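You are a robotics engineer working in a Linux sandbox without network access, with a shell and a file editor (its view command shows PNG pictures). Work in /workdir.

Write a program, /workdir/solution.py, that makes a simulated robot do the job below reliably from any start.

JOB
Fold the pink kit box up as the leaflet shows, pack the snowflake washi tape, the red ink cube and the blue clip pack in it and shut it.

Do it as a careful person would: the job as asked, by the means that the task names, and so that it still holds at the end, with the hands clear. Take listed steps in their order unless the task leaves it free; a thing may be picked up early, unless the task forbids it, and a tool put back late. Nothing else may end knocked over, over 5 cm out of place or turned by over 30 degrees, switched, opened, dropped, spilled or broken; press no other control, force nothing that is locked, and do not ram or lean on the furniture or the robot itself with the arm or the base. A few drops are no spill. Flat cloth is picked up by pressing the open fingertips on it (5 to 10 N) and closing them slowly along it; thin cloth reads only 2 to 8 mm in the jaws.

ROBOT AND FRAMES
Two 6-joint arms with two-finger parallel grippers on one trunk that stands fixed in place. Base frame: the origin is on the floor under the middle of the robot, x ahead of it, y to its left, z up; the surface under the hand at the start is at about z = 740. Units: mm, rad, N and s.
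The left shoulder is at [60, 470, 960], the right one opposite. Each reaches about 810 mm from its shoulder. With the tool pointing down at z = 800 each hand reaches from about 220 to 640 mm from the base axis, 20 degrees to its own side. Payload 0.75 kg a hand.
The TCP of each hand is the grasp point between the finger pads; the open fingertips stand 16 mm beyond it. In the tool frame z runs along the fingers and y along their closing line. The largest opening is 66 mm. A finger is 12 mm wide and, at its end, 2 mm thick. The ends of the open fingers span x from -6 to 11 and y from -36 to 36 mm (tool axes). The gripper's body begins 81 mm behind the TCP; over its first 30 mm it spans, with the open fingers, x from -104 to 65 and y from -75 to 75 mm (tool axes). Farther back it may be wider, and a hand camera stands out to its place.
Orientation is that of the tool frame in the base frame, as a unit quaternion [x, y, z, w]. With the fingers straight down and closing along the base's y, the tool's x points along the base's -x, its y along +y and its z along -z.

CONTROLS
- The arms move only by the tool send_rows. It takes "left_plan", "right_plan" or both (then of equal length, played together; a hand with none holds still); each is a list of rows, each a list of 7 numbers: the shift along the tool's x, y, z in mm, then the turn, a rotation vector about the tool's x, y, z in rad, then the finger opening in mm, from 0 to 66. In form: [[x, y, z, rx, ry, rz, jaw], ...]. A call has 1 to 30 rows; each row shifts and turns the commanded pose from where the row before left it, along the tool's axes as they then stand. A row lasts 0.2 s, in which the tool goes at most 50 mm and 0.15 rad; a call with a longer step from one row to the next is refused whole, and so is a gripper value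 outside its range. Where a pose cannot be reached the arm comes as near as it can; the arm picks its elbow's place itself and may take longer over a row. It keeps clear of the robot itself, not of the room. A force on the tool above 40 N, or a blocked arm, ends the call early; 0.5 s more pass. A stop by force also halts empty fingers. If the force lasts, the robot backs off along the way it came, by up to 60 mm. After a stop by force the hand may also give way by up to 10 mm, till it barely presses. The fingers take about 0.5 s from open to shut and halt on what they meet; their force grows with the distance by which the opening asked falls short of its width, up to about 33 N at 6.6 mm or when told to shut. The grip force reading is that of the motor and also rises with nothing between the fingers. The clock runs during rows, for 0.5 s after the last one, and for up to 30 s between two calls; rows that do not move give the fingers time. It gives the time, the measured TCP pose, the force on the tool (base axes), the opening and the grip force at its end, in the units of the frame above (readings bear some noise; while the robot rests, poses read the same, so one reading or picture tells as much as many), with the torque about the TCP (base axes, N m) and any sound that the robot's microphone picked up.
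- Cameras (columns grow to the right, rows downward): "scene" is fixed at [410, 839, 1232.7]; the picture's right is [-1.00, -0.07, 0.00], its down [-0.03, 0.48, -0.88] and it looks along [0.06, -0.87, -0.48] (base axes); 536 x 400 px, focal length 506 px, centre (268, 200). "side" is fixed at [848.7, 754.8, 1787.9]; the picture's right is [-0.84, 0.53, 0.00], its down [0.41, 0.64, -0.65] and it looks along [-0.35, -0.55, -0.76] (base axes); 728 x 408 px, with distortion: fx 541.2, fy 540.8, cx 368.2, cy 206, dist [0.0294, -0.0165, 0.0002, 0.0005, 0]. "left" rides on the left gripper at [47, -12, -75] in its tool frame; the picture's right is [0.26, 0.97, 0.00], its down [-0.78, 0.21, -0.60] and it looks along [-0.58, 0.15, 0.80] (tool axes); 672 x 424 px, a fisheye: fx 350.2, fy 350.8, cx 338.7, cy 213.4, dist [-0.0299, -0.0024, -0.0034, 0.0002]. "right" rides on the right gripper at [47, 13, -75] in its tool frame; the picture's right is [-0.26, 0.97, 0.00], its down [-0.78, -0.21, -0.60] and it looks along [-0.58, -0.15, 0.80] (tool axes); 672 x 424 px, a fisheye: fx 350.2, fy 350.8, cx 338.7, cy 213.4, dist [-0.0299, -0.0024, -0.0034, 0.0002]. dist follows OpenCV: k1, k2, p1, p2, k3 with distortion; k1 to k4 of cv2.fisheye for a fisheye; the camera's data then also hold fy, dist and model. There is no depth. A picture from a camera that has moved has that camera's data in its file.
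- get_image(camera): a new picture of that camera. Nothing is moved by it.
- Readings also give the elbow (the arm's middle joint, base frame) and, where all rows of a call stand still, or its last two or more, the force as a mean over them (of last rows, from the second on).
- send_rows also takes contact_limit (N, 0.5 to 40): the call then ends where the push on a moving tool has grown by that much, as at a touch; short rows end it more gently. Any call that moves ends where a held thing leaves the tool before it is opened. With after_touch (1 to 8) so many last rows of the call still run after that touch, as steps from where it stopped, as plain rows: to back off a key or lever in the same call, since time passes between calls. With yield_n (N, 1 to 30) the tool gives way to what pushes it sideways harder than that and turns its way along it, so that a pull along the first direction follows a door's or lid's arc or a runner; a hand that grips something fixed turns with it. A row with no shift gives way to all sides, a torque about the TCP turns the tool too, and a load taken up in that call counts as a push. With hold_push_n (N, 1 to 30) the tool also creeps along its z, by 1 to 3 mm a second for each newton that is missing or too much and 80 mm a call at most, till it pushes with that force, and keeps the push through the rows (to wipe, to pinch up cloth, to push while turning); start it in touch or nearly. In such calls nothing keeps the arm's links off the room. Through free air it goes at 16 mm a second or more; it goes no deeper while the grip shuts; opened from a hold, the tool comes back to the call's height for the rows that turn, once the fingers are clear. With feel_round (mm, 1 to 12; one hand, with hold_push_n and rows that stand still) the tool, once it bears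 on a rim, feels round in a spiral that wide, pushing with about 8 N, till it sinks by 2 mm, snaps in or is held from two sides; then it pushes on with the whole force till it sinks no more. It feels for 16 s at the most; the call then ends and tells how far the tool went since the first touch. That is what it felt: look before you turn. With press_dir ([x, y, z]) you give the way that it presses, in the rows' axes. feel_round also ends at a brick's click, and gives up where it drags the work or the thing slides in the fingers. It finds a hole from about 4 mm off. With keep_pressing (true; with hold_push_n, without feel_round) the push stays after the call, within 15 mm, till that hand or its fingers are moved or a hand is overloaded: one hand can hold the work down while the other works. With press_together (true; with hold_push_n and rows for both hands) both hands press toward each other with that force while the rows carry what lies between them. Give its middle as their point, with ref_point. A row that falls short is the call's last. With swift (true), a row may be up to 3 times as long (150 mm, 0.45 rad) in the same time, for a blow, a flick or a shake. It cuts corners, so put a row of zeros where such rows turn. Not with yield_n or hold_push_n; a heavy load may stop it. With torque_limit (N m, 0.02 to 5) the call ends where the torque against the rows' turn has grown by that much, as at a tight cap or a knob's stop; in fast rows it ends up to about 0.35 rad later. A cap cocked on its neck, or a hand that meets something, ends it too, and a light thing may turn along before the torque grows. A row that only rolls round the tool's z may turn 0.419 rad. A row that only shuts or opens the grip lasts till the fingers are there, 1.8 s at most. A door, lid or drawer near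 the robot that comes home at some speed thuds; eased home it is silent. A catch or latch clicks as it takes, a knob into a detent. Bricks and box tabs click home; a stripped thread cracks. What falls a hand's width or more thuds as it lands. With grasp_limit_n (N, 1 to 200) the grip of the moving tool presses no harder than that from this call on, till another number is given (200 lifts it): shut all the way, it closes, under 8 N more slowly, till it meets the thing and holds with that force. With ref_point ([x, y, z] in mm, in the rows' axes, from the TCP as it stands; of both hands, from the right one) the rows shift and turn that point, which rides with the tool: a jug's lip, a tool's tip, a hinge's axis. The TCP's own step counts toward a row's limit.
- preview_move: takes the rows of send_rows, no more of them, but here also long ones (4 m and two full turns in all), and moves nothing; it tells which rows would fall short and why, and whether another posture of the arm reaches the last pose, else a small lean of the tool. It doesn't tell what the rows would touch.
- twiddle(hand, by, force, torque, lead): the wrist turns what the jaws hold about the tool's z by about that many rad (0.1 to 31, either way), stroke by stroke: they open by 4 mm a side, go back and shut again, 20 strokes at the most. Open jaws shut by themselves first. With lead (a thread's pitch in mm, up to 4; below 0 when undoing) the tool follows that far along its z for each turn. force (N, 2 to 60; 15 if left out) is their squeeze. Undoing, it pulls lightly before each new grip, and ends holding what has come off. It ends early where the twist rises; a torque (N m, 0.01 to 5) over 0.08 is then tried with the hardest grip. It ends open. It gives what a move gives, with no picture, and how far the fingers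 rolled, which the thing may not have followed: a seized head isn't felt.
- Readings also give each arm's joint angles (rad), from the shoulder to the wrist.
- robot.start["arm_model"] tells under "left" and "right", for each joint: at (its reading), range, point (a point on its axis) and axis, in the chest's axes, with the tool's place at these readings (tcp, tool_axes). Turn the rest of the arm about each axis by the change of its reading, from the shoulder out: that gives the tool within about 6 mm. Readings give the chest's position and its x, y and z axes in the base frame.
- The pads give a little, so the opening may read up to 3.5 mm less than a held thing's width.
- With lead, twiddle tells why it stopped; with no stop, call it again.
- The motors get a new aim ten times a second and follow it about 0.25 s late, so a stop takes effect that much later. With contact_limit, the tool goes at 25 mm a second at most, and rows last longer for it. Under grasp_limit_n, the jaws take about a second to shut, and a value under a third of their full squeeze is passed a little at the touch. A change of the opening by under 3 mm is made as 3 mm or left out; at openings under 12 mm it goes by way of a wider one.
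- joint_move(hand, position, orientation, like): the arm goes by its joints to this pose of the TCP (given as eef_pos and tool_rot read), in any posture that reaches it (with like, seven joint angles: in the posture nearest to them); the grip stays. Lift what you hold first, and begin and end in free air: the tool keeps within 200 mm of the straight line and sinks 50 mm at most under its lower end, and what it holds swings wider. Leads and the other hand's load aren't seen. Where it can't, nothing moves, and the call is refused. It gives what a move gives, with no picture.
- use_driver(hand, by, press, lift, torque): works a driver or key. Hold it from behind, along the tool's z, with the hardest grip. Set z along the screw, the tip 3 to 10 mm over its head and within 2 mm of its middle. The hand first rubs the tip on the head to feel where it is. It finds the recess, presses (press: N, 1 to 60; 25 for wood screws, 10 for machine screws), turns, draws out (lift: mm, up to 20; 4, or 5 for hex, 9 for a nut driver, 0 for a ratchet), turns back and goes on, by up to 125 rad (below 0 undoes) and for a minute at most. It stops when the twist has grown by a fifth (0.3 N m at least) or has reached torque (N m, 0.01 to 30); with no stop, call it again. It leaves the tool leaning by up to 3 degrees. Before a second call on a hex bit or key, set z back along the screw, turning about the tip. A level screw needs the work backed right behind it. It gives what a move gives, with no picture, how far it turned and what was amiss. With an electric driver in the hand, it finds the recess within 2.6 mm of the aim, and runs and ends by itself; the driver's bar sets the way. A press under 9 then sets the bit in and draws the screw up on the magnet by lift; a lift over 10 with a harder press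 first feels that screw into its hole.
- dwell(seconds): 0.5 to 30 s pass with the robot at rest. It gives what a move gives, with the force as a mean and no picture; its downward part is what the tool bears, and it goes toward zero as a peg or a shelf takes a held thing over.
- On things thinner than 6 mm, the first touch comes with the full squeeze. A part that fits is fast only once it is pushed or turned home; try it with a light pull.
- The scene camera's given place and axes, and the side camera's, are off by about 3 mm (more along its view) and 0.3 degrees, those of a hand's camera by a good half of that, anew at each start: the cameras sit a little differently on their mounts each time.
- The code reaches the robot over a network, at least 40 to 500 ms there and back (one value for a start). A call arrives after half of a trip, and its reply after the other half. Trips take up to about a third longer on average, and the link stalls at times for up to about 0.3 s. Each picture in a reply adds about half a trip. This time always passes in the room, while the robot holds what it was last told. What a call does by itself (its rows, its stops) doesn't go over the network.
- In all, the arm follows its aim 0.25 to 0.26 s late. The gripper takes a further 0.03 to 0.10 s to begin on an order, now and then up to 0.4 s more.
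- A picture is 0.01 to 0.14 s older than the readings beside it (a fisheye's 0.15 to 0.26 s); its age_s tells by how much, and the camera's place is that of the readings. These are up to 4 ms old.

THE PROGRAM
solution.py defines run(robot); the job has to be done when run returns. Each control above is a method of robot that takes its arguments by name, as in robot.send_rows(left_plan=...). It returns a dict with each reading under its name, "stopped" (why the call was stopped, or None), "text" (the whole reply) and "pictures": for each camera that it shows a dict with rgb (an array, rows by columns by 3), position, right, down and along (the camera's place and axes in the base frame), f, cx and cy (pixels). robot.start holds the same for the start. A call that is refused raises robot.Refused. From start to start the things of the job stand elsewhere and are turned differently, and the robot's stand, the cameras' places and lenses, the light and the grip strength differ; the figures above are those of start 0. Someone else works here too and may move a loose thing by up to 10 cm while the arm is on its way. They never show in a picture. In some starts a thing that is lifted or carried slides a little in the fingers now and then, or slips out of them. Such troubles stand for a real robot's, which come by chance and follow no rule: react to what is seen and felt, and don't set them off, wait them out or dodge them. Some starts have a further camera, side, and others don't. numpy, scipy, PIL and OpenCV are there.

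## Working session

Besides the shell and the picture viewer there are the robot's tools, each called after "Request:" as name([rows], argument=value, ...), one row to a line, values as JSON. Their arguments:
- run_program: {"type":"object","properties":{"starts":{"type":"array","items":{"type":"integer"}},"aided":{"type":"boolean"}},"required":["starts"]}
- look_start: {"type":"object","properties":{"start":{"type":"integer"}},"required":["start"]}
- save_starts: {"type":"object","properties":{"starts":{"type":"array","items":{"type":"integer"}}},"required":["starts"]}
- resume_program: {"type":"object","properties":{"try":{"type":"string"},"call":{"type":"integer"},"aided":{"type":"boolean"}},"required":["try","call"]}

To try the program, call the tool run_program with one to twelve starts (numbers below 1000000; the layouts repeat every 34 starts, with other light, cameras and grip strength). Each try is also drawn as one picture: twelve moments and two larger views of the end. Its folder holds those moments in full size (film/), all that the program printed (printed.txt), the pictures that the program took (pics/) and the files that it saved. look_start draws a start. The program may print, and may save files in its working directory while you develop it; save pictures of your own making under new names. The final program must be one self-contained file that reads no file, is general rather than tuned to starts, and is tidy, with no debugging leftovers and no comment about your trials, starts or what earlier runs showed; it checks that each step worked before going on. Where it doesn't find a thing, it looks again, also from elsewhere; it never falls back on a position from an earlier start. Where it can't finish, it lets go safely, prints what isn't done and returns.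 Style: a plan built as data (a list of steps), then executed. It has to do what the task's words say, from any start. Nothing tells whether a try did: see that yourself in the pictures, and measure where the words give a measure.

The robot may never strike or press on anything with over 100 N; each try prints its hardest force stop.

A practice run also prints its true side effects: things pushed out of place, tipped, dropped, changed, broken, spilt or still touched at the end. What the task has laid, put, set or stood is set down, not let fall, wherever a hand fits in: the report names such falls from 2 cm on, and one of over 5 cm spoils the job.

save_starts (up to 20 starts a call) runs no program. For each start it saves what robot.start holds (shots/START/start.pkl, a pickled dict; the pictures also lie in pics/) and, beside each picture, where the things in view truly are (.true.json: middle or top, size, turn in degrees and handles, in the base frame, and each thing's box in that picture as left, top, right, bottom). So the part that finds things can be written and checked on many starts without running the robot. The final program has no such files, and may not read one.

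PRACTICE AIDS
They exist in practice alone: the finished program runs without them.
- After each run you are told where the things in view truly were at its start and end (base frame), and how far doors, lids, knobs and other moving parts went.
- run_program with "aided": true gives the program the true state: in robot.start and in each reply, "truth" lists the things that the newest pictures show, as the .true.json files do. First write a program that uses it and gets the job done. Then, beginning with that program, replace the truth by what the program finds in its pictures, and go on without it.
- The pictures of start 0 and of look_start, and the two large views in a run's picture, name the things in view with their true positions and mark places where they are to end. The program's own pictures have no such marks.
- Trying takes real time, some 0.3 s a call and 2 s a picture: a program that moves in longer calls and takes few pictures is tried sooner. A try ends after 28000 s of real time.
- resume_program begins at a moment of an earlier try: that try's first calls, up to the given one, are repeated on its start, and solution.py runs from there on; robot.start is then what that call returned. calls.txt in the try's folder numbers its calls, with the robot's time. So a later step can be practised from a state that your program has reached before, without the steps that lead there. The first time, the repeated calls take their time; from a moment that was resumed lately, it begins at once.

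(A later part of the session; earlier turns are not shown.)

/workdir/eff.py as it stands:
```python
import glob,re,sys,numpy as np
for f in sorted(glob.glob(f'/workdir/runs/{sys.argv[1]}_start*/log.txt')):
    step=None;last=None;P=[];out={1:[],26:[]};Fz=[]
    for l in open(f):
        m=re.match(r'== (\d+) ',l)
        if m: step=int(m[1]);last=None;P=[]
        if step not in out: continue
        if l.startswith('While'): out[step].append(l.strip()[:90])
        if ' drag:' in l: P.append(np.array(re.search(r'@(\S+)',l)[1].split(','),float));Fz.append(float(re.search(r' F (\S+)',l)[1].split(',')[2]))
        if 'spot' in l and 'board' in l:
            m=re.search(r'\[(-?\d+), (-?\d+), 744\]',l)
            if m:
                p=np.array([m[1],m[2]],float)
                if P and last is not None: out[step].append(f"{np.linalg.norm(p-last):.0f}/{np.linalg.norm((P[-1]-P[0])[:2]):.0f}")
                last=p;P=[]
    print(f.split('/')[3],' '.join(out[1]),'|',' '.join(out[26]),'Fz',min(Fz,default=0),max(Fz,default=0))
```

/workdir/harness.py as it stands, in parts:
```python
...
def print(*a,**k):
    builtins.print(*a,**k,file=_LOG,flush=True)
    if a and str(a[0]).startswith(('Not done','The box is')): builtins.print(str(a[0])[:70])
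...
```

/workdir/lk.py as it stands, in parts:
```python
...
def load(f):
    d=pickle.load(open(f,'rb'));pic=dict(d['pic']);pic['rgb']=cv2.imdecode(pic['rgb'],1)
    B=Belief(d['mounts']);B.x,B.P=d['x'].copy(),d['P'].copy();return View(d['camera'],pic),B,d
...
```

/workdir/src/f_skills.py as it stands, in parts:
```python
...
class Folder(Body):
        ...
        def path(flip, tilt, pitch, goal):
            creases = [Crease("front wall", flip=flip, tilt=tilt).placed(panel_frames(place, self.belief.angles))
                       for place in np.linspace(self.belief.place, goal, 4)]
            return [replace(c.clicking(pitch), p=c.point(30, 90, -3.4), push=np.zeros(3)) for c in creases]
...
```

Request:
run_program(starts=[101,9,48,46,42,44], aided=true)

```text
start 101: the program ran to its end; ended at 167 s after 82 calls; force stops 0; side effects: none; picture: runs/057_start101/film.png
truly, at the start (base frame, mm): pink kit box middle [430.0, 293.0, 741.0], turned -99.0 degrees; snowflake washi tape middle [507.0, 57.0, 757.0], turned -8.0 degrees; pink kit box inside top [431.0, 293.0, 743.0], turned -99.0 degrees; red ink cube middle [481.0, -18.0, 757.0], turned 160.0 degrees; blue clip pack middle [434.0, -81.0, 757.0], turned 146.0 degrees; pink kit box front wall middle [341.0, 307.0, 741.0], turned to -0.0 degrees (shut 90.0, open 0.0); pink kit box right side middle [414.0, 194.0, 741.0], turned to -0.0 degrees (shut 90.0, open 0.0); pink kit box right front ear middle [323.0, 208.0, 741.0], turned to -0.0 degrees (shut 90.0, open 0.0); pink kit box wall top middle [314.0, 311.0, 741.0], turned to -0.0 degrees (shut 90.0, open 0.0); pink kit box inner wall middle [288.0, 315.0, 741.0], turned to 0.0 degrees (shut 90.0, open 0.0);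 pink kit box back wall middle [519.0, 279.0, 741.0], turned to -0.0 degrees (shut 90.0, open 0.0); pink kit box right back ear middle [503.0, 180.0, 741.0], turned to 0.0 degrees (shut 90.0, open 0.0); pink kit box left side middle [445.0, 392.0, 741.0], turned to -0.0 degrees (shut 90.0, open 0.0); pink kit box left front ear middle [354.0, 406.0, 741.0], turned to -0.0 degrees (shut 90.0, open 0.0); goods board middle [474.0, -14.0, 744.0], turned 152.0 degrees; pink kit box left back ear middle [534.0, 378.0, 741.0], turned to 0.0 degrees (shut 90.0, open 0.0)
truly, at the end (base frame, mm): pink kit box middle [430.0, 293.0, 741.0], turned -99.0 degrees; snowflake washi tape middle [487.0, 50.0, 757.0], turned 0.0 degrees; pink kit box inside top [431.0, 293.0, 743.0], turned -99.0 degrees; red ink cube middle [463.0, 7.0, 757.0], turned 178.0 degrees; blue clip pack middle [435.0, -89.0, 757.0], turned 154.0 degrees; pink kit box left front ear middle [354.0, 406.0, 741.0], turned to -0.0 degrees (shut 90.0, open 0.0); pink kit box inner wall middle [288.0, 315.0, 741.0], turned to 0.0 degrees (shut 90.0, open 0.0); pink kit box wall top middle [314.0, 311.0, 741.0], turned to -0.0 degrees (shut 90.0, open 0.0); pink kit box front wall middle [341.0, 307.0, 741.0], turned to -0.0 degrees (shut 90.0, open 0.0); pink kit box left side middle [445.0, 392.0, 741.0], turned to -0.0 degrees (shut 90.0, open 0.0); pink kit box right front ear middle [323.0, 208.0, 741.0], turned to -0.0 degrees (shut 90.0, open 0.0); pink kit box left back ear middle [534.0, 378.0, 741.0], turned to 0.0 degrees (shut 90.0, open 0.0); pink kit box right side middle [414.0, 194.0, 741.0], turned to -0.0 degrees (shut 90.0, open 0.0); pink kit box back wall middle [519.0, 279.0, 741.0],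 turned to -0.0 degrees (shut 90.0, open 0.0); pink kit box right back ear middle [503.0, 180.0, 741.0], turned to 0.0 degrees (shut 90.0, open 0.0); pink kit box left lid wing middle [620.0, 354.0, 741.0], turned to 0.0 degrees (shut 90.0, open 0.0)
truly, parts that move: pink kit box front wall turns from 90 (shut) to 0 (open) degrees: -0 at the start, -0 to -0 on the way, -0 at the end; pink kit box right side turns from 90 (shut) to 0 (open) degrees: -0 at the start, -0 to -0 on the way, -0 at the end; pink kit box right front ear turns from 90 (shut) to 0 (open) degrees: -0 at the start, -0 to -0 on the way, -0 at the end; pink kit box wall top turns from 90 (shut) to 0 (open) degrees: -0 at the start, -0 to -0 on the way, -0 at the end; pink kit box inner wall turns from 90 (shut) to 0 (open) degrees: 0 at the start, 0 to 0 on the way, 0 at the end; pink kit box back wall turns from 90 (shut) to 0 (open) degrees: -0 at the start, -0 to -0 on the way, -0 at the end; pink kit box right back ear turns from 90 (shut) to 0 (open) degrees: 0 at the start, 0 to 0 on the way, 0 at the end; pink kit box left side turns from 90 (shut) to 0 (open) degrees: -0 at the start, -0 to -0 on the way, -0 at the end

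start 9: the program ran to its end; ended at 170 s after 95 calls; force stops 0; side effects: none; picture: runs/057_start9/film.png
truly, at the start (base frame, mm): pink kit box middle [387.0, 214.0, 741.0], turned -103.0 degrees; snowflake washi tape middle [306.0, -140.0, 757.0], turned 156.0 degrees; pink kit box inside top [388.0, 214.0, 743.0], turned -103.0 degrees; red ink cube middle [351.0, -75.0, 757.0], turned -36.0 degrees; blue clip pack middle [414.0, -27.0, 757.0], turned -50.0 degrees; pink kit box left side middle [409.0, 312.0, 741.0], turned to -0.0 degrees (shut 90.0, open 0.0); pink kit box back wall middle [474.0, 194.0, 741.0], turned to -0.0 degrees (shut 90.0, open 0.0); pink kit box left back ear middle [496.0, 291.0, 741.0], turned to 0.0 degrees (shut 90.0, open 0.0); pink kit box front wall middle [299.0, 234.0, 741.0], turned to -0.0 degrees (shut 90.0, open 0.0); pink kit box left front ear middle [319.0, 332.0, 741.0], turned to -0.0 degrees (shut 90.0, open 0.0); pink kit box right side middle [364.0, 116.0, 741.0], turned to -0.0 degrees (shut 90.0, open 0.0); pink kit box wall top middle [272.0, 240.0, 741.0], turned to -0.0 degrees (shut 90.0, open 0.0); pink kit box right back ear middle [451.0, 96.0, 741.0], turned to 0.0 degrees (shut 90.0, open 0.0); pink kit box lid middle [557.0, 174.0, 741.0], turned to -0.0 degrees (shut 90.0, open 0.0); pink kit box inner wall middle [247.0, 246.0, 741.0], turned to 0.0 degrees (shut 90.0, open 0.0); pink kit box left lid wing middle [580.0, 261.0, 741.0], turned to 0.0 degrees (shut 90.0, open 0.0)
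truly, at the end (base frame, mm): pink kit box middle [387.0, 214.0, 741.0], turned -103.0 degrees; snowflake washi tape middle [314.0, -141.0, 757.0], turned 166.0 degrees; pink kit box inside top [388.0, 214.0, 743.0], turned -103.0 degrees; red ink cube middle [346.0, -57.0, 757.0], turned -24.0 degrees; blue clip pack middle [391.0, -44.0, 757.0], turned -39.0 degrees; pink kit box left front ear middle [319.0, 332.0, 741.0], turned to -0.0 degrees (shut 90.0, open 0.0); pink kit box left side middle [409.0, 312.0, 741.0], turned to -0.0 degrees (shut 90.0, open 0.0); pink kit box wall top middle [272.0, 240.0, 741.0], turned to -0.0 degrees (shut 90.0, open 0.0); pink kit box inner wall middle [247.0, 246.0, 741.0], turned to 0.0 degrees (shut 90.0, open 0.0); pink kit box front wall middle [299.0, 234.0, 741.0], turned to -0.0 degrees (shut 90.0, open 0.0); pink kit box left back ear middle [496.0, 291.0, 741.0], turned to 0.0 degrees (shut 90.0, open 0.0); pink kit box right front ear middle [274.0, 137.0, 741.0], turned to -0.0 degrees (shut 90.0, open 0.0); pink kit box back wall middle [474.0, 194.0, 741.0], turned to -0.0 degrees (shut 90.0, open 0.0); pink kit box right side middle [364.0, 116.0, 741.0], turned to -0.0 degrees (shut 90.0, open 0.0); pink kit box left lid wing middle [580.0, 261.0, 741.0], turned to 0.0 degrees (shut 90.0, open 0.0); goods board middle [353.0, -77.0, 744.0], turned -30.0 degrees
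truly, parts that move: pink kit box left side turns from 90 (shut) to 0 (open) degrees: -0 at the start, -0 to -0 on the way, -0 at the end; pink kit box back wall turns from 90 (shut) to 0 (open) degrees: -0 at the start, -0 to -0 on the way, -0 at the end; pink kit box left back ear turns from 90 (shut) to 0 (open) degrees: 0 at the start, 0 to 0 on the way, 0 at the end; pink kit box front wall turns from 90 (shut) to 0 (open) degrees: -0 at the start, -0 to -0 on the way, -0 at the end; pink kit box left front ear turns from 90 (shut) to 0 (open) degrees: -0 at the start, -0 to -0 on the way, -0 at the end; pink kit box right side turns from 90 (shut) to 0 (open) degrees: -0 at the start, -0 to -0 on the way, -0 at the end; pink kit box wall top turns from 90 (shut) to 0 (open) degrees: -0 at the start, -0 to -0 on the way, -0 at the end; pink kit box right back ear turns from 90 (shut) to 0 (open) degrees: 0 at the start, 0 to 0 on the way, 0 at the end

start 48: the program ran to its end; ended at 158 s after 77 calls; force stops 0; side effects: none; picture: runs/057_start48/film.png
truly, at the start (base frame, mm): pink kit box middle [406.0, 180.0, 741.0], turned -28.0 degrees; snowflake washi tape middle [451.0, -68.0, 757.0], turned -65.0 degrees; pink kit box inside top [406.0, 181.0, 743.0], turned -28.0 degrees; red ink cube middle [374.0, -88.0, 757.0], turned 103.0 degrees; blue clip pack middle [296.0, -82.0, 757.0], turned 89.0 degrees; pink kit box front wall middle [363.0, 100.0, 741.0], turned to -0.0 degrees (shut 90.0, open 0.0); pink kit box left front ear middle [274.0, 146.0, 741.0], turned to -0.0 degrees (shut 90.0, open 0.0); pink kit box wall top middle [350.0, 77.0, 741.0], turned to -0.0 degrees (shut 90.0, open 0.0); pink kit box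 inner wall middle [338.0, 53.0, 741.0], turned to 0.0 degrees (shut 90.0, open 0.0); pink kit box left side middle [317.0, 227.0, 741.0], turned to -0.0 degrees (shut 90.0, open 0.0); pink kit box right front ear middle [450.0, 51.0, 741.0], turned to -0.0 degrees (shut 90.0, open 0.0); pink kit box right side middle [494.0, 132.0, 741.0], turned to -0.0 degrees (shut 90.0, open 0.0); pink kit box left back ear middle [360.0, 306.0, 741.0], turned to 0.0 degrees (shut 90.0, open 0.0); pink kit box back wall middle [448.0, 259.0, 741.0], turned to -0.0 degrees (shut 90.0, open 0.0); goods board middle [374.0, -80.0, 744.0], turned 95.0 degrees; pink kit box right back ear middle [536.0, 211.0, 741.0], turned to 0.0 degrees (shut 90.0, open 0.0)
truly, at the end (base frame, mm): pink kit box middle [406.0, 180.0, 741.0], turned -28.0 degrees; snowflake washi tape middle [452.0, -84.0, 757.0], turned -77.0 degrees; pink kit box inside top [406.0, 181.0, 743.0], turned -28.0 degrees; red ink cube middle [376.0, -85.0, 757.0], turned 92.0 degrees; blue clip pack middle [295.0, -68.0, 757.0], turned 78.0 degrees; pink kit box left lid wing middle [411.0, 379.0, 741.0], turned to 0.0 degrees (shut 90.0, open 0.0); pink kit box left back ear middle [360.0, 306.0, 741.0], turned to 0.0 degrees (shut 90.0, open 0.0); pink kit box left side middle [317.0, 227.0, 741.0], turned to -0.0 degrees (shut 90.0, open 0.0); pink kit box lid middle [489.0, 334.0, 741.0], turned to -0.0 degrees (shut 90.0, open 0.0); pink kit box back wall middle [448.0, 259.0, 741.0], turned to -0.0 degrees (shut 90.0, open 0.0); pink kit box lid flap middle [527.0, 405.0, 741.0], turned to 0.0 degrees (shut 90.0, open 0.0); pink kit box left front ear middle [274.0, 146.0, 741.0], turned to -0.0 degrees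 (shut 90.0, open 0.0); pink kit box right lid wing middle [569.0, 294.0, 741.0], turned to 0.0 degrees (shut 90.0, open 0.0); pink kit box right back ear middle [536.0, 211.0, 741.0], turned to 0.0 degrees (shut 90.0, open 0.0); pink kit box front wall middle [363.0, 100.0, 741.0], turned to -0.0 degrees (shut 90.0, open 0.0); goods board middle [372.0, -81.0, 744.0], turned 83.0 degrees
truly, parts that move: pink kit box front wall turns from 90 (shut) to 0 (open) degrees: -0 at the start, -0 to -0 on the way, -0 at the end; pink kit box left front ear turns from 90 (shut) to 0 (open) degrees: -0 at the start, -0 to -0 on the way, -0 at the end; pink kit box wall top turns from 90 (shut) to 0 (open) degrees: -0 at the start, -0 to -0 on the way, -0 at the end; pink kit box inner wall turns from 90 (shut) to 0 (open) degrees: 0 at the start, 0 to 0 on the way, 0 at the end; pink kit box left side turns from 90 (shut) to 0 (open) degrees: -0 at the start, -0 to -0 on the way, -0 at the end; pink kit box right front ear turns from 90 (shut) to 0 (open) degrees: -0 at the start, -0 to -0 on the way, -0 at the end; pink kit box right side turns from 90 (shut) to 0 (open) degrees: -0 at the start, -0 to -0 on the way, -0 at the end; pink kit box left back ear turns from 90 (shut) to 0 (open) degrees: 0 at the start, 0 to 0 on the way, 0 at the end

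start 46: the program ran to its end; ended at 135 s after 78 calls; force stops 0; side effects: none; picture: runs/057_start46/film.png
truly, at the start (base frame, mm): pink kit box middle [406.0, 151.0, 741.0], turned -40.0 degrees; snowflake washi tape middle [481.0, -84.0, 757.0], turned -29.0 degrees; pink kit box inside top [407.0, 152.0, 743.0], turned -40.0 degrees; red ink cube middle [430.0, -144.0, 757.0], turned 139.0 degrees; blue clip pack middle [363.0, -186.0, 757.0], turned 125.0 degrees; pink kit box left front ear middle [270.0, 144.0, 741.0], turned to -0.0 degrees (shut 90.0, open 0.0); pink kit box left side middle [328.0, 215.0, 741.0], turned to -0.0 degrees (shut 90.0, open 0.0); pink kit box front wall middle [348.0, 81.0, 741.0], turned to -0.0 degrees (shut 90.0, open 0.0); pink kit box wall top middle [331.0, 61.0, 741.0], turned to -0.0 degrees (shut 90.0, open 0.0); pink kit box inner wall middle [314.0, 40.0, 741.0], turned to 0.0 degrees (shut 90.0, open 0.0); pink kit box left back ear middle [386.0, 284.0, 741.0], turned to 0.0 degrees (shut 90.0, open 0.0); pink kit box back wall middle [463.0, 220.0, 741.0], turned to -0.0 degrees (shut 90.0, open 0.0); pink kit box right front ear middle [423.0, 16.0, 741.0], turned to -0.0 degrees (shut 90.0, open 0.0); pink kit box right side middle [483.0, 87.0, 741.0], turned to -0.0 degrees (shut 90.0, open 0.0); goods board middle [425.0, -138.0, 744.0], turned 131.0 degrees; pink kit box right back ear middle [540.0, 156.0, 741.0], turned to 0.0 degrees (shut 90.0, open 0.0)
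truly, at the end (base frame, mm): pink kit box middle [406.0, 151.0, 741.0], turned -40.0 degrees; snowflake washi tape middle [471.0, -84.0, 757.0], turned -22.0 degrees; pink kit box inside top [407.0, 152.0, 743.0], turned -40.0 degrees; red ink cube middle [430.0, -155.0, 757.0], turned 145.0 degrees; blue clip pack middle [367.0, -200.0, 757.0], turned 127.0 degrees; pink kit box left back ear middle [386.0, 284.0, 741.0], turned to 0.0 degrees (shut 90.0, open 0.0); pink kit box left lid wing middle [450.0, 345.0, 741.0], turned to 0.0 degrees (shut 90.0, open 0.0); pink kit box left side middle [328.0, 215.0, 741.0], turned to -0.0 degrees (shut 90.0, open 0.0); pink kit box back wall middle [463.0, 220.0, 741.0], turned to -0.0 degrees (shut 90.0, open 0.0); pink kit box lid middle [517.0, 286.0, 741.0], turned to -0.0 degrees (shut 90.0, open 0.0); pink kit box left front ear middle [270.0, 144.0, 741.0], turned to -0.0 degrees (shut 90.0, open 0.0); pink kit box lid flap middle [569.0, 348.0, 741.0], turned to 0.0 degrees (shut 90.0, open 0.0); goods board middle [423.0, -144.0, 744.0], turned 141.0 degrees; pink kit box front wall middle [348.0, 81.0, 741.0], turned to -0.0 degrees (shut 90.0, open 0.0); pink kit box right lid wing middle [588.0, 231.0, 741.0], turned to 0.0 degrees (shut 90.0, open 0.0); pink kit box wall top middle [331.0, 61.0, 741.0], turned to -0.0 degrees (shut 90.0, open 0.0)
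truly, parts that move: pink kit box left front ear turns from 90 (shut) to 0 (open) degrees: -0 at the start, -0 to -0 on the way, -0 at the end; pink kit box left side turns from 90 (shut) to 0 (open) degrees: -0 at the start, -0 to -0 on the way, -0 at the end; pink kit box front wall turns from 90 (shut) to 0 (open) degrees: -0 at the start, -0 to -0 on the way, -0 at the end; pink kit box wall top turns from 90 (shut) to 0 (open) degrees: -0 at the start, -0 to -0 on the way, -0 at the end; pink kit box inner wall turns from 90 (shut) to 0 (open) degrees: 0 at the start, 0 to 0 on the way, 0 at the end; pink kit box left back ear turns from 90 (shut) to 0 (open) degrees: 0 at the start, 0 to 0 on the way, 0 at the end; pink kit box back wall turns from 90 (shut) to 0 (open) degrees: -0 at the start, -0 to -0 on the way, -0 at the end; pink kit box right front ear turns from 90 (shut) to 0 (open) degrees: -0 at the start, -0 to -0 on the way, -0 at the end

start 42: the program ran to its end; ended at 151 s after 77 calls; force stops 0; side effects: none; picture: runs/057_start42/film.png
truly, at the start (base frame, mm): pink kit box middle [445.0, 199.0, 741.0], turned 0.0 degrees; snowflake washi tape middle [363.0, -59.0, 757.0], turned 48.0 degrees; pink kit box inside top [445.0, 201.0, 743.0], turned 0.0 degrees; red ink cube middle [411.0, -122.0, 757.0], turned -144.0 degrees; blue clip pack middle [437.0, -197.0, 757.0], turned -158.0 degrees; pink kit box left front ear middle [345.0, 107.0, 741.0], turned to -0.0 degrees (shut 90.0, open 0.0); pink kit box left side middle [345.0, 199.0, 741.0], turned to -0.0 degrees (shut 90.0, open 0.0); pink kit box front wall middle [445.0, 109.0, 741.0], turned to -0.0 degrees (shut 90.0, open 0.0); pink kit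 box wall top middle [445.0, 82.0, 741.0], turned to -0.0 degrees (shut 90.0, open 0.0); pink kit box inner wall middle [445.0, 56.0, 741.0], turned to 0.0 degrees (shut 90.0, open 0.0); goods board middle [404.0, -126.0, 744.0], turned -152.0 degrees; pink kit box left back ear middle [345.0, 289.0, 741.0], turned to 0.0 degrees (shut 90.0, open 0.0); pink kit box back wall middle [445.0, 290.0, 741.0], turned to -0.0 degrees (shut 90.0, open 0.0); pink kit box right front ear middle [545.0, 107.0, 741.0], turned to -0.0 degrees (shut 90.0, open 0.0); pink kit box right side middle [545.0, 199.0, 741.0], turned to -0.0 degrees (shut 90.0, open 0.0); pink kit box left lid wing middle [356.0, 378.0, 741.0], turned to 0.0 degrees (shut 90.0, open 0.0)
truly, at the end (base frame, mm): pink kit box middle [445.0, 199.0, 741.0], turned 0.0 degrees; snowflake washi tape middle [359.0, -63.0, 757.0], turned 49.0 degrees; pink kit box inside top [445.0, 201.0, 743.0], turned 0.0 degrees; red ink cube middle [410.0, -127.0, 757.0], turned -144.0 degrees; blue clip pack middle [437.0, -204.0, 757.0], turned -157.0 degrees; pink kit box left lid wing middle [356.0, 378.0, 741.0], turned to 0.0 degrees (shut 90.0, open 0.0); pink kit box left back ear middle [345.0, 289.0, 741.0], turned to 0.0 degrees (shut 90.0, open 0.0); pink kit box lid middle [445.0, 375.0, 741.0], turned to -0.0 degrees (shut 90.0, open 0.0); pink kit box lid flap middle [445.0, 455.0, 741.0], turned to 0.0 degrees (shut 90.0, open 0.0); pink kit box back wall middle [445.0, 290.0, 741.0], turned to -0.0 degrees (shut 90.0, open 0.0); pink kit box left side middle [345.0, 199.0, 741.0], turned to -0.0 degrees (shut 90.0, open 0.0); pink kit box right lid wing middle [535.0, 378.0, 741.0], turned to 0.0 degrees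 (shut 90.0, open 0.0); pink kit box right back ear middle [545.0, 289.0, 741.0], turned to 0.0 degrees (shut 90.0, open 0.0); goods board middle [401.0, -130.0, 744.0], turned -150.0 degrees; pink kit box left front ear middle [345.0, 107.0, 741.0], turned to -0.0 degrees (shut 90.0, open 0.0); pink kit box right side middle [545.0, 199.0, 741.0], turned to -0.0 degrees (shut 90.0, open 0.0)
truly, parts that move: pink kit box left front ear turns from 90 (shut) to 0 (open) degrees: -0 at the start, -0 to -0 on the way, -0 at the end; pink kit box left side turns from 90 (shut) to 0 (open) degrees: -0 at the start, -0 to -0 on the way, -0 at the end; pink kit box front wall turns from 90 (shut) to 0 (open) degrees: -0 at the start, -0 to -0 on the way, -0 at the end; pink kit box wall top turns from 90 (shut) to 0 (open) degrees: -0 at the start, -0 to -0 on the way, -0 at the end; pink kit box inner wall turns from 90 (shut) to 0 (open) degrees: 0 at the start, 0 to 0 on the way, 0 at the end; pink kit box left back ear turns from 90 (shut) to 0 (open) degrees: 0 at the start, 0 to 0 on the way, 0 at the end; pink kit box back wall turns from 90 (shut) to 0 (open) degrees: -0 at the start, -0 to -0 on the way, -0 at the end; pink kit box right front ear turns from 90 (shut) to 0 (open) degrees: -0 at the start, -0 to -0 on the way, -0 at the end

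start 44: the program ran to its end; ended at 140 s after 77 calls; force stops 0; side effects: none; picture: runs/057_start44/film.png
truly, at the start (base frame, mm): pink kit box middle [389.0, 211.0, 741.0], turned -100.0 degrees; snowflake washi tape middle [359.0, -75.0, 757.0], turned 36.0 degrees; pink kit box inside top [390.0, 211.0, 743.0], turned -100.0 degrees; red ink cube middle [393.0, -147.0, 757.0], turned -156.0 degrees; blue clip pack middle [403.0, -225.0, 757.0], turned -170.0 degrees; goods board middle [385.0, -149.0, 744.0], turned -164.0 degrees; pink kit box right front ear middle [280.0, 129.0, 741.0], turned to -0.0 degrees (shut 90.0, open 0.0); pink kit box right side middle [371.0, 112.0, 741.0], turned to -0.0 degrees (shut 90.0, open 0.0); pink kit box front wall middle [300.0, 227.0, 741.0], turned to -0.0 degrees (shut 90.0, open 0.0); pink kit box wall top middle [273.0, 231.0, 741.0], turned to -0.0 degrees (shut 90.0, open 0.0); pink kit box inner wall middle [247.0, 236.0, 741.0], turned to 0.0 degrees (shut 90.0, open 0.0); pink kit box right back ear middle [459.0, 97.0, 741.0], turned to 0.0 degrees (shut 90.0, open 0.0); pink kit box back wall middle [477.0, 195.0, 741.0], turned to -0.0 degrees (shut 90.0, open 0.0); pink kit box left front ear middle [315.0, 326.0, 741.0], turned to -0.0 degrees (shut 90.0, open 0.0); pink kit box left side middle [406.0, 310.0, 741.0], turned to -0.0 degrees (shut 90.0, open 0.0); pink kit box left back ear middle [494.0, 294.0, 741.0], turned to 0.0 degrees (shut 90.0, open 0.0)
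truly, at the end (base frame, mm): pink kit box middle [389.0, 211.0, 741.0], turned -100.0 degrees; snowflake washi tape middle [359.0, -78.0, 757.0], turned 37.0 degrees; pink kit box inside top [390.0, 211.0, 743.0], turned -100.0 degrees; red ink cube middle [397.0, -144.0, 757.0], turned -156.0 degrees; blue clip pack middle [406.0, -227.0, 757.0], turned -172.0 degrees; pink kit box left front ear middle [315.0, 326.0, 741.0], turned to -0.0 degrees (shut 90.0, open 0.0); pink kit box left side middle [406.0, 310.0, 741.0], turned to -0.0 degrees (shut 90.0, open 0.0); pink kit box wall top middle [273.0, 231.0, 741.0], turned to -0.0 degrees (shut 90.0, open 0.0); pink kit box inner wall middle [247.0, 236.0, 741.0], turned to 0.0 degrees (shut 90.0, open 0.0); pink kit box front wall middle [300.0, 227.0, 741.0], turned to -0.0 degrees (shut 90.0, open 0.0); pink kit box left back ear middle [494.0, 294.0, 741.0], turned to 0.0 degrees (shut 90.0, open 0.0); goods board middle [385.0, -152.0, 744.0], turned -163.0 degrees; pink kit box back wall middle [477.0, 195.0, 741.0], turned to -0.0 degrees (shut 90.0, open 0.0); pink kit box right front ear middle [280.0, 129.0, 741.0], turned to -0.0 degrees (shut 90.0, open 0.0); pink kit box right side middle [371.0, 112.0, 741.0], turned to -0.0 degrees (shut 90.0, open 0.0); pink kit box left lid wing middle [580.0, 268.0, 741.0], turned to 0.0 degrees (shut 90.0, open 0.0)
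truly, parts that move: pink kit box right front ear turns from 90 (shut) to 0 (open) degrees: -0 at the start, -0 to -0 on the way, -0 at the end; pink kit box right side turns from 90 (shut) to 0 (open) degrees: -0 at the start, -0 to -0 on the way, -0 at the end; pink kit box front wall turns from 90 (shut) to 0 (open) degrees: -0 at the start, -0 to -0 on the way, -0 at the end; pink kit box wall top turns from 90 (shut) to 0 (open) degrees: -0 at the start, -0 to -0 on the way, -0 at the end; pink kit box inner wall turns from 90 (shut) to 0 (open) degrees: 0 at the start, 0 to 0 on the way, 0 at the end; pink kit box right back ear turns from 90 (shut) to 0 (open) degrees: 0 at the start, 0 to 0 on the way, 0 at the end; pink kit box back wall turns from 90 (shut) to 0 (open) degrees: -0 at the start, -0 to -0 on the way, -0 at the end; pink kit box left front ear turns from 90 (shut) to 0 (open) degrees: -0 at the start, -0 to -0 on the way, -0 at the end
```

```bash
cd /workdir; python eff.py 057
```

```text
057_start101 166/211 155/171 | 178/208 131/144 Fz 12.0 23.0
057_start42 167/200 41/50 | 166/198 38/49 Fz 14.0 25.0
057_start44 145/190 36/46 | 154/189 24/34 Fz 11.0 22.0
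057_start46 161/195 41/47 | 169/187 27/39 Fz 7.0 24.0
057_start48 173/196 29/37 | 170/200 33/42 Fz 10.0 22.0
057_start9 While trying to slide the board aside: the fingertips did not land where they should 159/199 74/98 | 177/199 60/61 Fz 10.0 21.0
```

```bash
cd /workdir; python - <<'P'
import glob,pickle,os,numpy as np,re
def yaw(d,k):
    f=f'{d}/ck_{k}.pkl'
    if not os.path.exists(f): return None
    try: T=pickle.load(open(f,'rb'))['T']
    except Exception as e: return None
    return T.get('goods board',{}).get('yaw')
for d in sorted(glob.glob('runs/05[1-47]_start*')):
    y=[yaw(d,k) for k in (1,2,26,27)]
    w=lambda a,b: None if a is None or b is None else round((b-a+180)%360-180)
    print(d[5:],y[0],'out',w(y[0],y[1] if y[1] is not None else y[2]),'mid',w(y[1],y[2]),'back',w(y[2],y[3]),end=' ;\n')
P
```

```text
051_start15 116.0 out 4 mid 0 back 1 ;
051_start16 -93.0 out 0 mid 0 back 0 ;
051_start17 172.0 out 0 mid 0 back 1 ;
051_start18 62.0 out -2 mid 0 back 2 ;
051_start19 75.0 out -3 mid 0 back 1 ;
051_start20 170.0 out 0 mid 0 back 1 ;
051_start21 -31.0 out -1 mid 0 back 4 ;
051_start22 -175.0 out 0 mid 0 back 1 ;
051_start33 152.0 out 6 mid 0 back 0 ;
051_start4 169.0 out 4 mid 0 back 0 ;
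051_start5 10.0 out -5 mid 0 back 0 ;
051_start9 -44.0 out -10 mid 0 back -1 ;
052_start17 172.0 out 1 mid 0 back None ;
052_start23 158.0 out 3 mid 0 back None ;
052_start24 178.0 out 5 mid 0 back None ;
052_start25 -4.0 out -8 mid 0 back None ;
052_start26 9.0 out -7 mid 0 back None ;
052_start27 97.0 out -2 mid 0 back None ;
052_start28 -62.0 out -1 mid 0 back None ;
052_start30 169.0 out 2 mid None back None ;
052_start31 -171.0 out 1 mid 0 back None ;
052_start32 71.0 out -2 mid None back None ;
053_start35 -143.0 out -1 mid 0 back None ;
053_start36 -10.0 out -1 mid 0 back None ;
053_start37 -95.0 out 20 mid 0 back None ;
053_start38 169.0 out 4 mid 0 back None ;
053_start39 10.0 out -2 mid None back None ;
053_start40 146.0 out -1 mid 0 back None ;
053_start41 13.0 out -3 mid 0 back None ;
053_start42 -152.0 out 9 mid None back None ;
053_start43 -44.0 out -5 mid None back None ;
053_start44 -164.0 out 8 mid 0 back None ;
054_start39 10.0 out -2 mid 0 back None ;
054_start40 146.0 out 2 mid 0 back None ;
054_start42 -152.0 out 7 mid 0 back None ;
054_start43 -44.0 out -5 mid 0 back None ;
054_start45 -3.0 out -1 mid 0 back None ;
054_start46 131.0 out 3 mid 0 back None ;
054_start47 -7.0 out -11 mid 0 back None ;
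054_start48 95.0 out -3 mid 0 back None ;
054_start49 116.0 out 4 mid 0 back None ;
054_start50 -93.0 out -15 mid 0 back None ;
057_start101 152.0 out 3 mid None back 12 ;
057_start42 -152.0 out 11 mid None back -9 ;
057_start44 -164.0 out 8 mid None back -7 ;
057_start46 131.0 out 9 mid None back 1 ;
057_start48 95.0 out 7 mid None back -19 ;
057_start9 -44.0 out 4 mid None back 10 ;
```

```bash
cd /workdir && ls && diff -r src src_055; cat build.sh
```

```text
build.sh
cam.py
dev.py
dry.py
dryhash.py
e1.py
e2.py
ed.py
eff.py
exp1.py
exp2.py
exp3.py
exp4.py
exp5.py
exp6.py
h1.txt
h2.txt
h3.txt
h4.txt
harness.py
kin.py
lay.py
lg.py
lk.py
model.py
off.py
old_skills.py
ov.py
pics
poses.json
ref.npy
runs
see.py
sheet.py
shots
solution.py
src
src_049
src_050
src_051
src_052
src_053
src_054
src_055
src_055pre
src_ok046
src_ok047
start0
t1.py
t10.py
t11.py
t12.py
t13.py
t14.py
t15.py
t16.py
t17.py
t18.py
t19.py
t2.py
t20.py
t21.py
t22.py
t23.py
t24.py
t25.py
t26.py
t27.py
t28.py
t29.py
t3.py
t30.py
t31.py
t32.py
t33.py
t34.py
t35.py
t4.py
t5.py
t6.py
t7.py
t8.py
t9.py
v
x0.py
x1.py
x2.py
x3.py
x4.py
x5.py
x6.py
x7.py
x8.py
x9.py
xlib.py
diff -r src/f_skills.py src_055/f_skills.py
313c313
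<     def drag(self, hand, path, speed=60):
---
>     def drag(self, hand, path):
319c319
<             self.move(hand, path[0].toward(path[-1], share).moved(6 * way + height * UP, push=pull), speed=speed)
---
>             self.move(hand, path[0].toward(path[-1], share).moved(6 * way + height * UP, push=pull), speed=60)
diff -r src/g_pack.py src_055/g_pack.py
4c4
< GRIP_HEIGHT, CARRY_HEIGHT, STROKE = 6.0, 70.0, 190.0
---
> GRIP_HEIGHT, CARRY_HEIGHT = 6.0, 70.0
93,96c93,94
<         """Presses on a free part of the board near its middle and slides it one stroke with all that lies on it.
<         The fingertips creep on the wood, so the stroke is brisk and they get room ahead."""
<         place, riding, board = self.things[BOARD], self.riding(), THINGS[BOARD]
<         shift = np.array([*shift, 0]) * min(1, STROKE / np.linalg.norm(shift))
---
>         """Presses on a free part of the board near its middle and slides it with all that lies on it."""
>         place, riding = self.things[BOARD], self.riding()
98,104c96,100
<         spots += [*place[:2], TABLE + board.size[2]]
<         creep = np.linspace(0, 0.3, 4)
<         tracks = spots[:, None] + creep[:, None] * shift
<         gaps = [50 * creep - THINGS[name].margin(self.things[name], tracks) for name in riding]
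<         free = np.minimum(np.min(gaps + [2 * board.margin(place, tracks)], (0, 2)), 28)
<         start = spots[(free - np.linalg.norm(tracks[:, 1, :2] - place[:2], axis=1) / 8).argmax()]
<         spare, path = self.plan_drag("right", start, start + shift, 19, riding)
---
>         spots += [*place[:2], TABLE + THINGS[BOARD].size[2]]
>         gaps = [-THINGS[name].margin(self.things[name], spots) for name in riding]
>         free = np.min(gaps + [np.full(len(spots), 28)], 0)
>         start = spots[(free - np.linalg.norm(spots[:, :2] - place[:2], axis=1) / 8).argmax()]
>         spare, path = self.plan_drag("right", start, start + [*shift, 0], 19, riding)
108,109c104,105
<             self.drag("right", path, speed=200)
<             self.note(BOARD, place + shift)
---
>             self.drag("right", path)
>             self.note(BOARD, place + [*shift, 0])
117c113
<         for _ in range(7):
---
>         for _ in range(5):
146c142
<         for _ in range(7):
---
>         for _ in range(5):
#!/bin/bash
cd /workdir; python - "$@" <<'P'
import sys,glob
parts=[open(f).read().rstrip()+'\n' for f in sorted(glob.glob('src/*.py'))]
s='\n\n'.join(parts)
if len(sys.argv)==1: s='\n'.join(l for l in s.split('\n') if not l.endswith('#dev'))
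s+=''.join('\n'+open(f).read() for f in sys.argv[1:])
open('solution.py','w').write(s);compile(s,'solution.py','exec');print(len(s.split('\n')),'lines')
P
```

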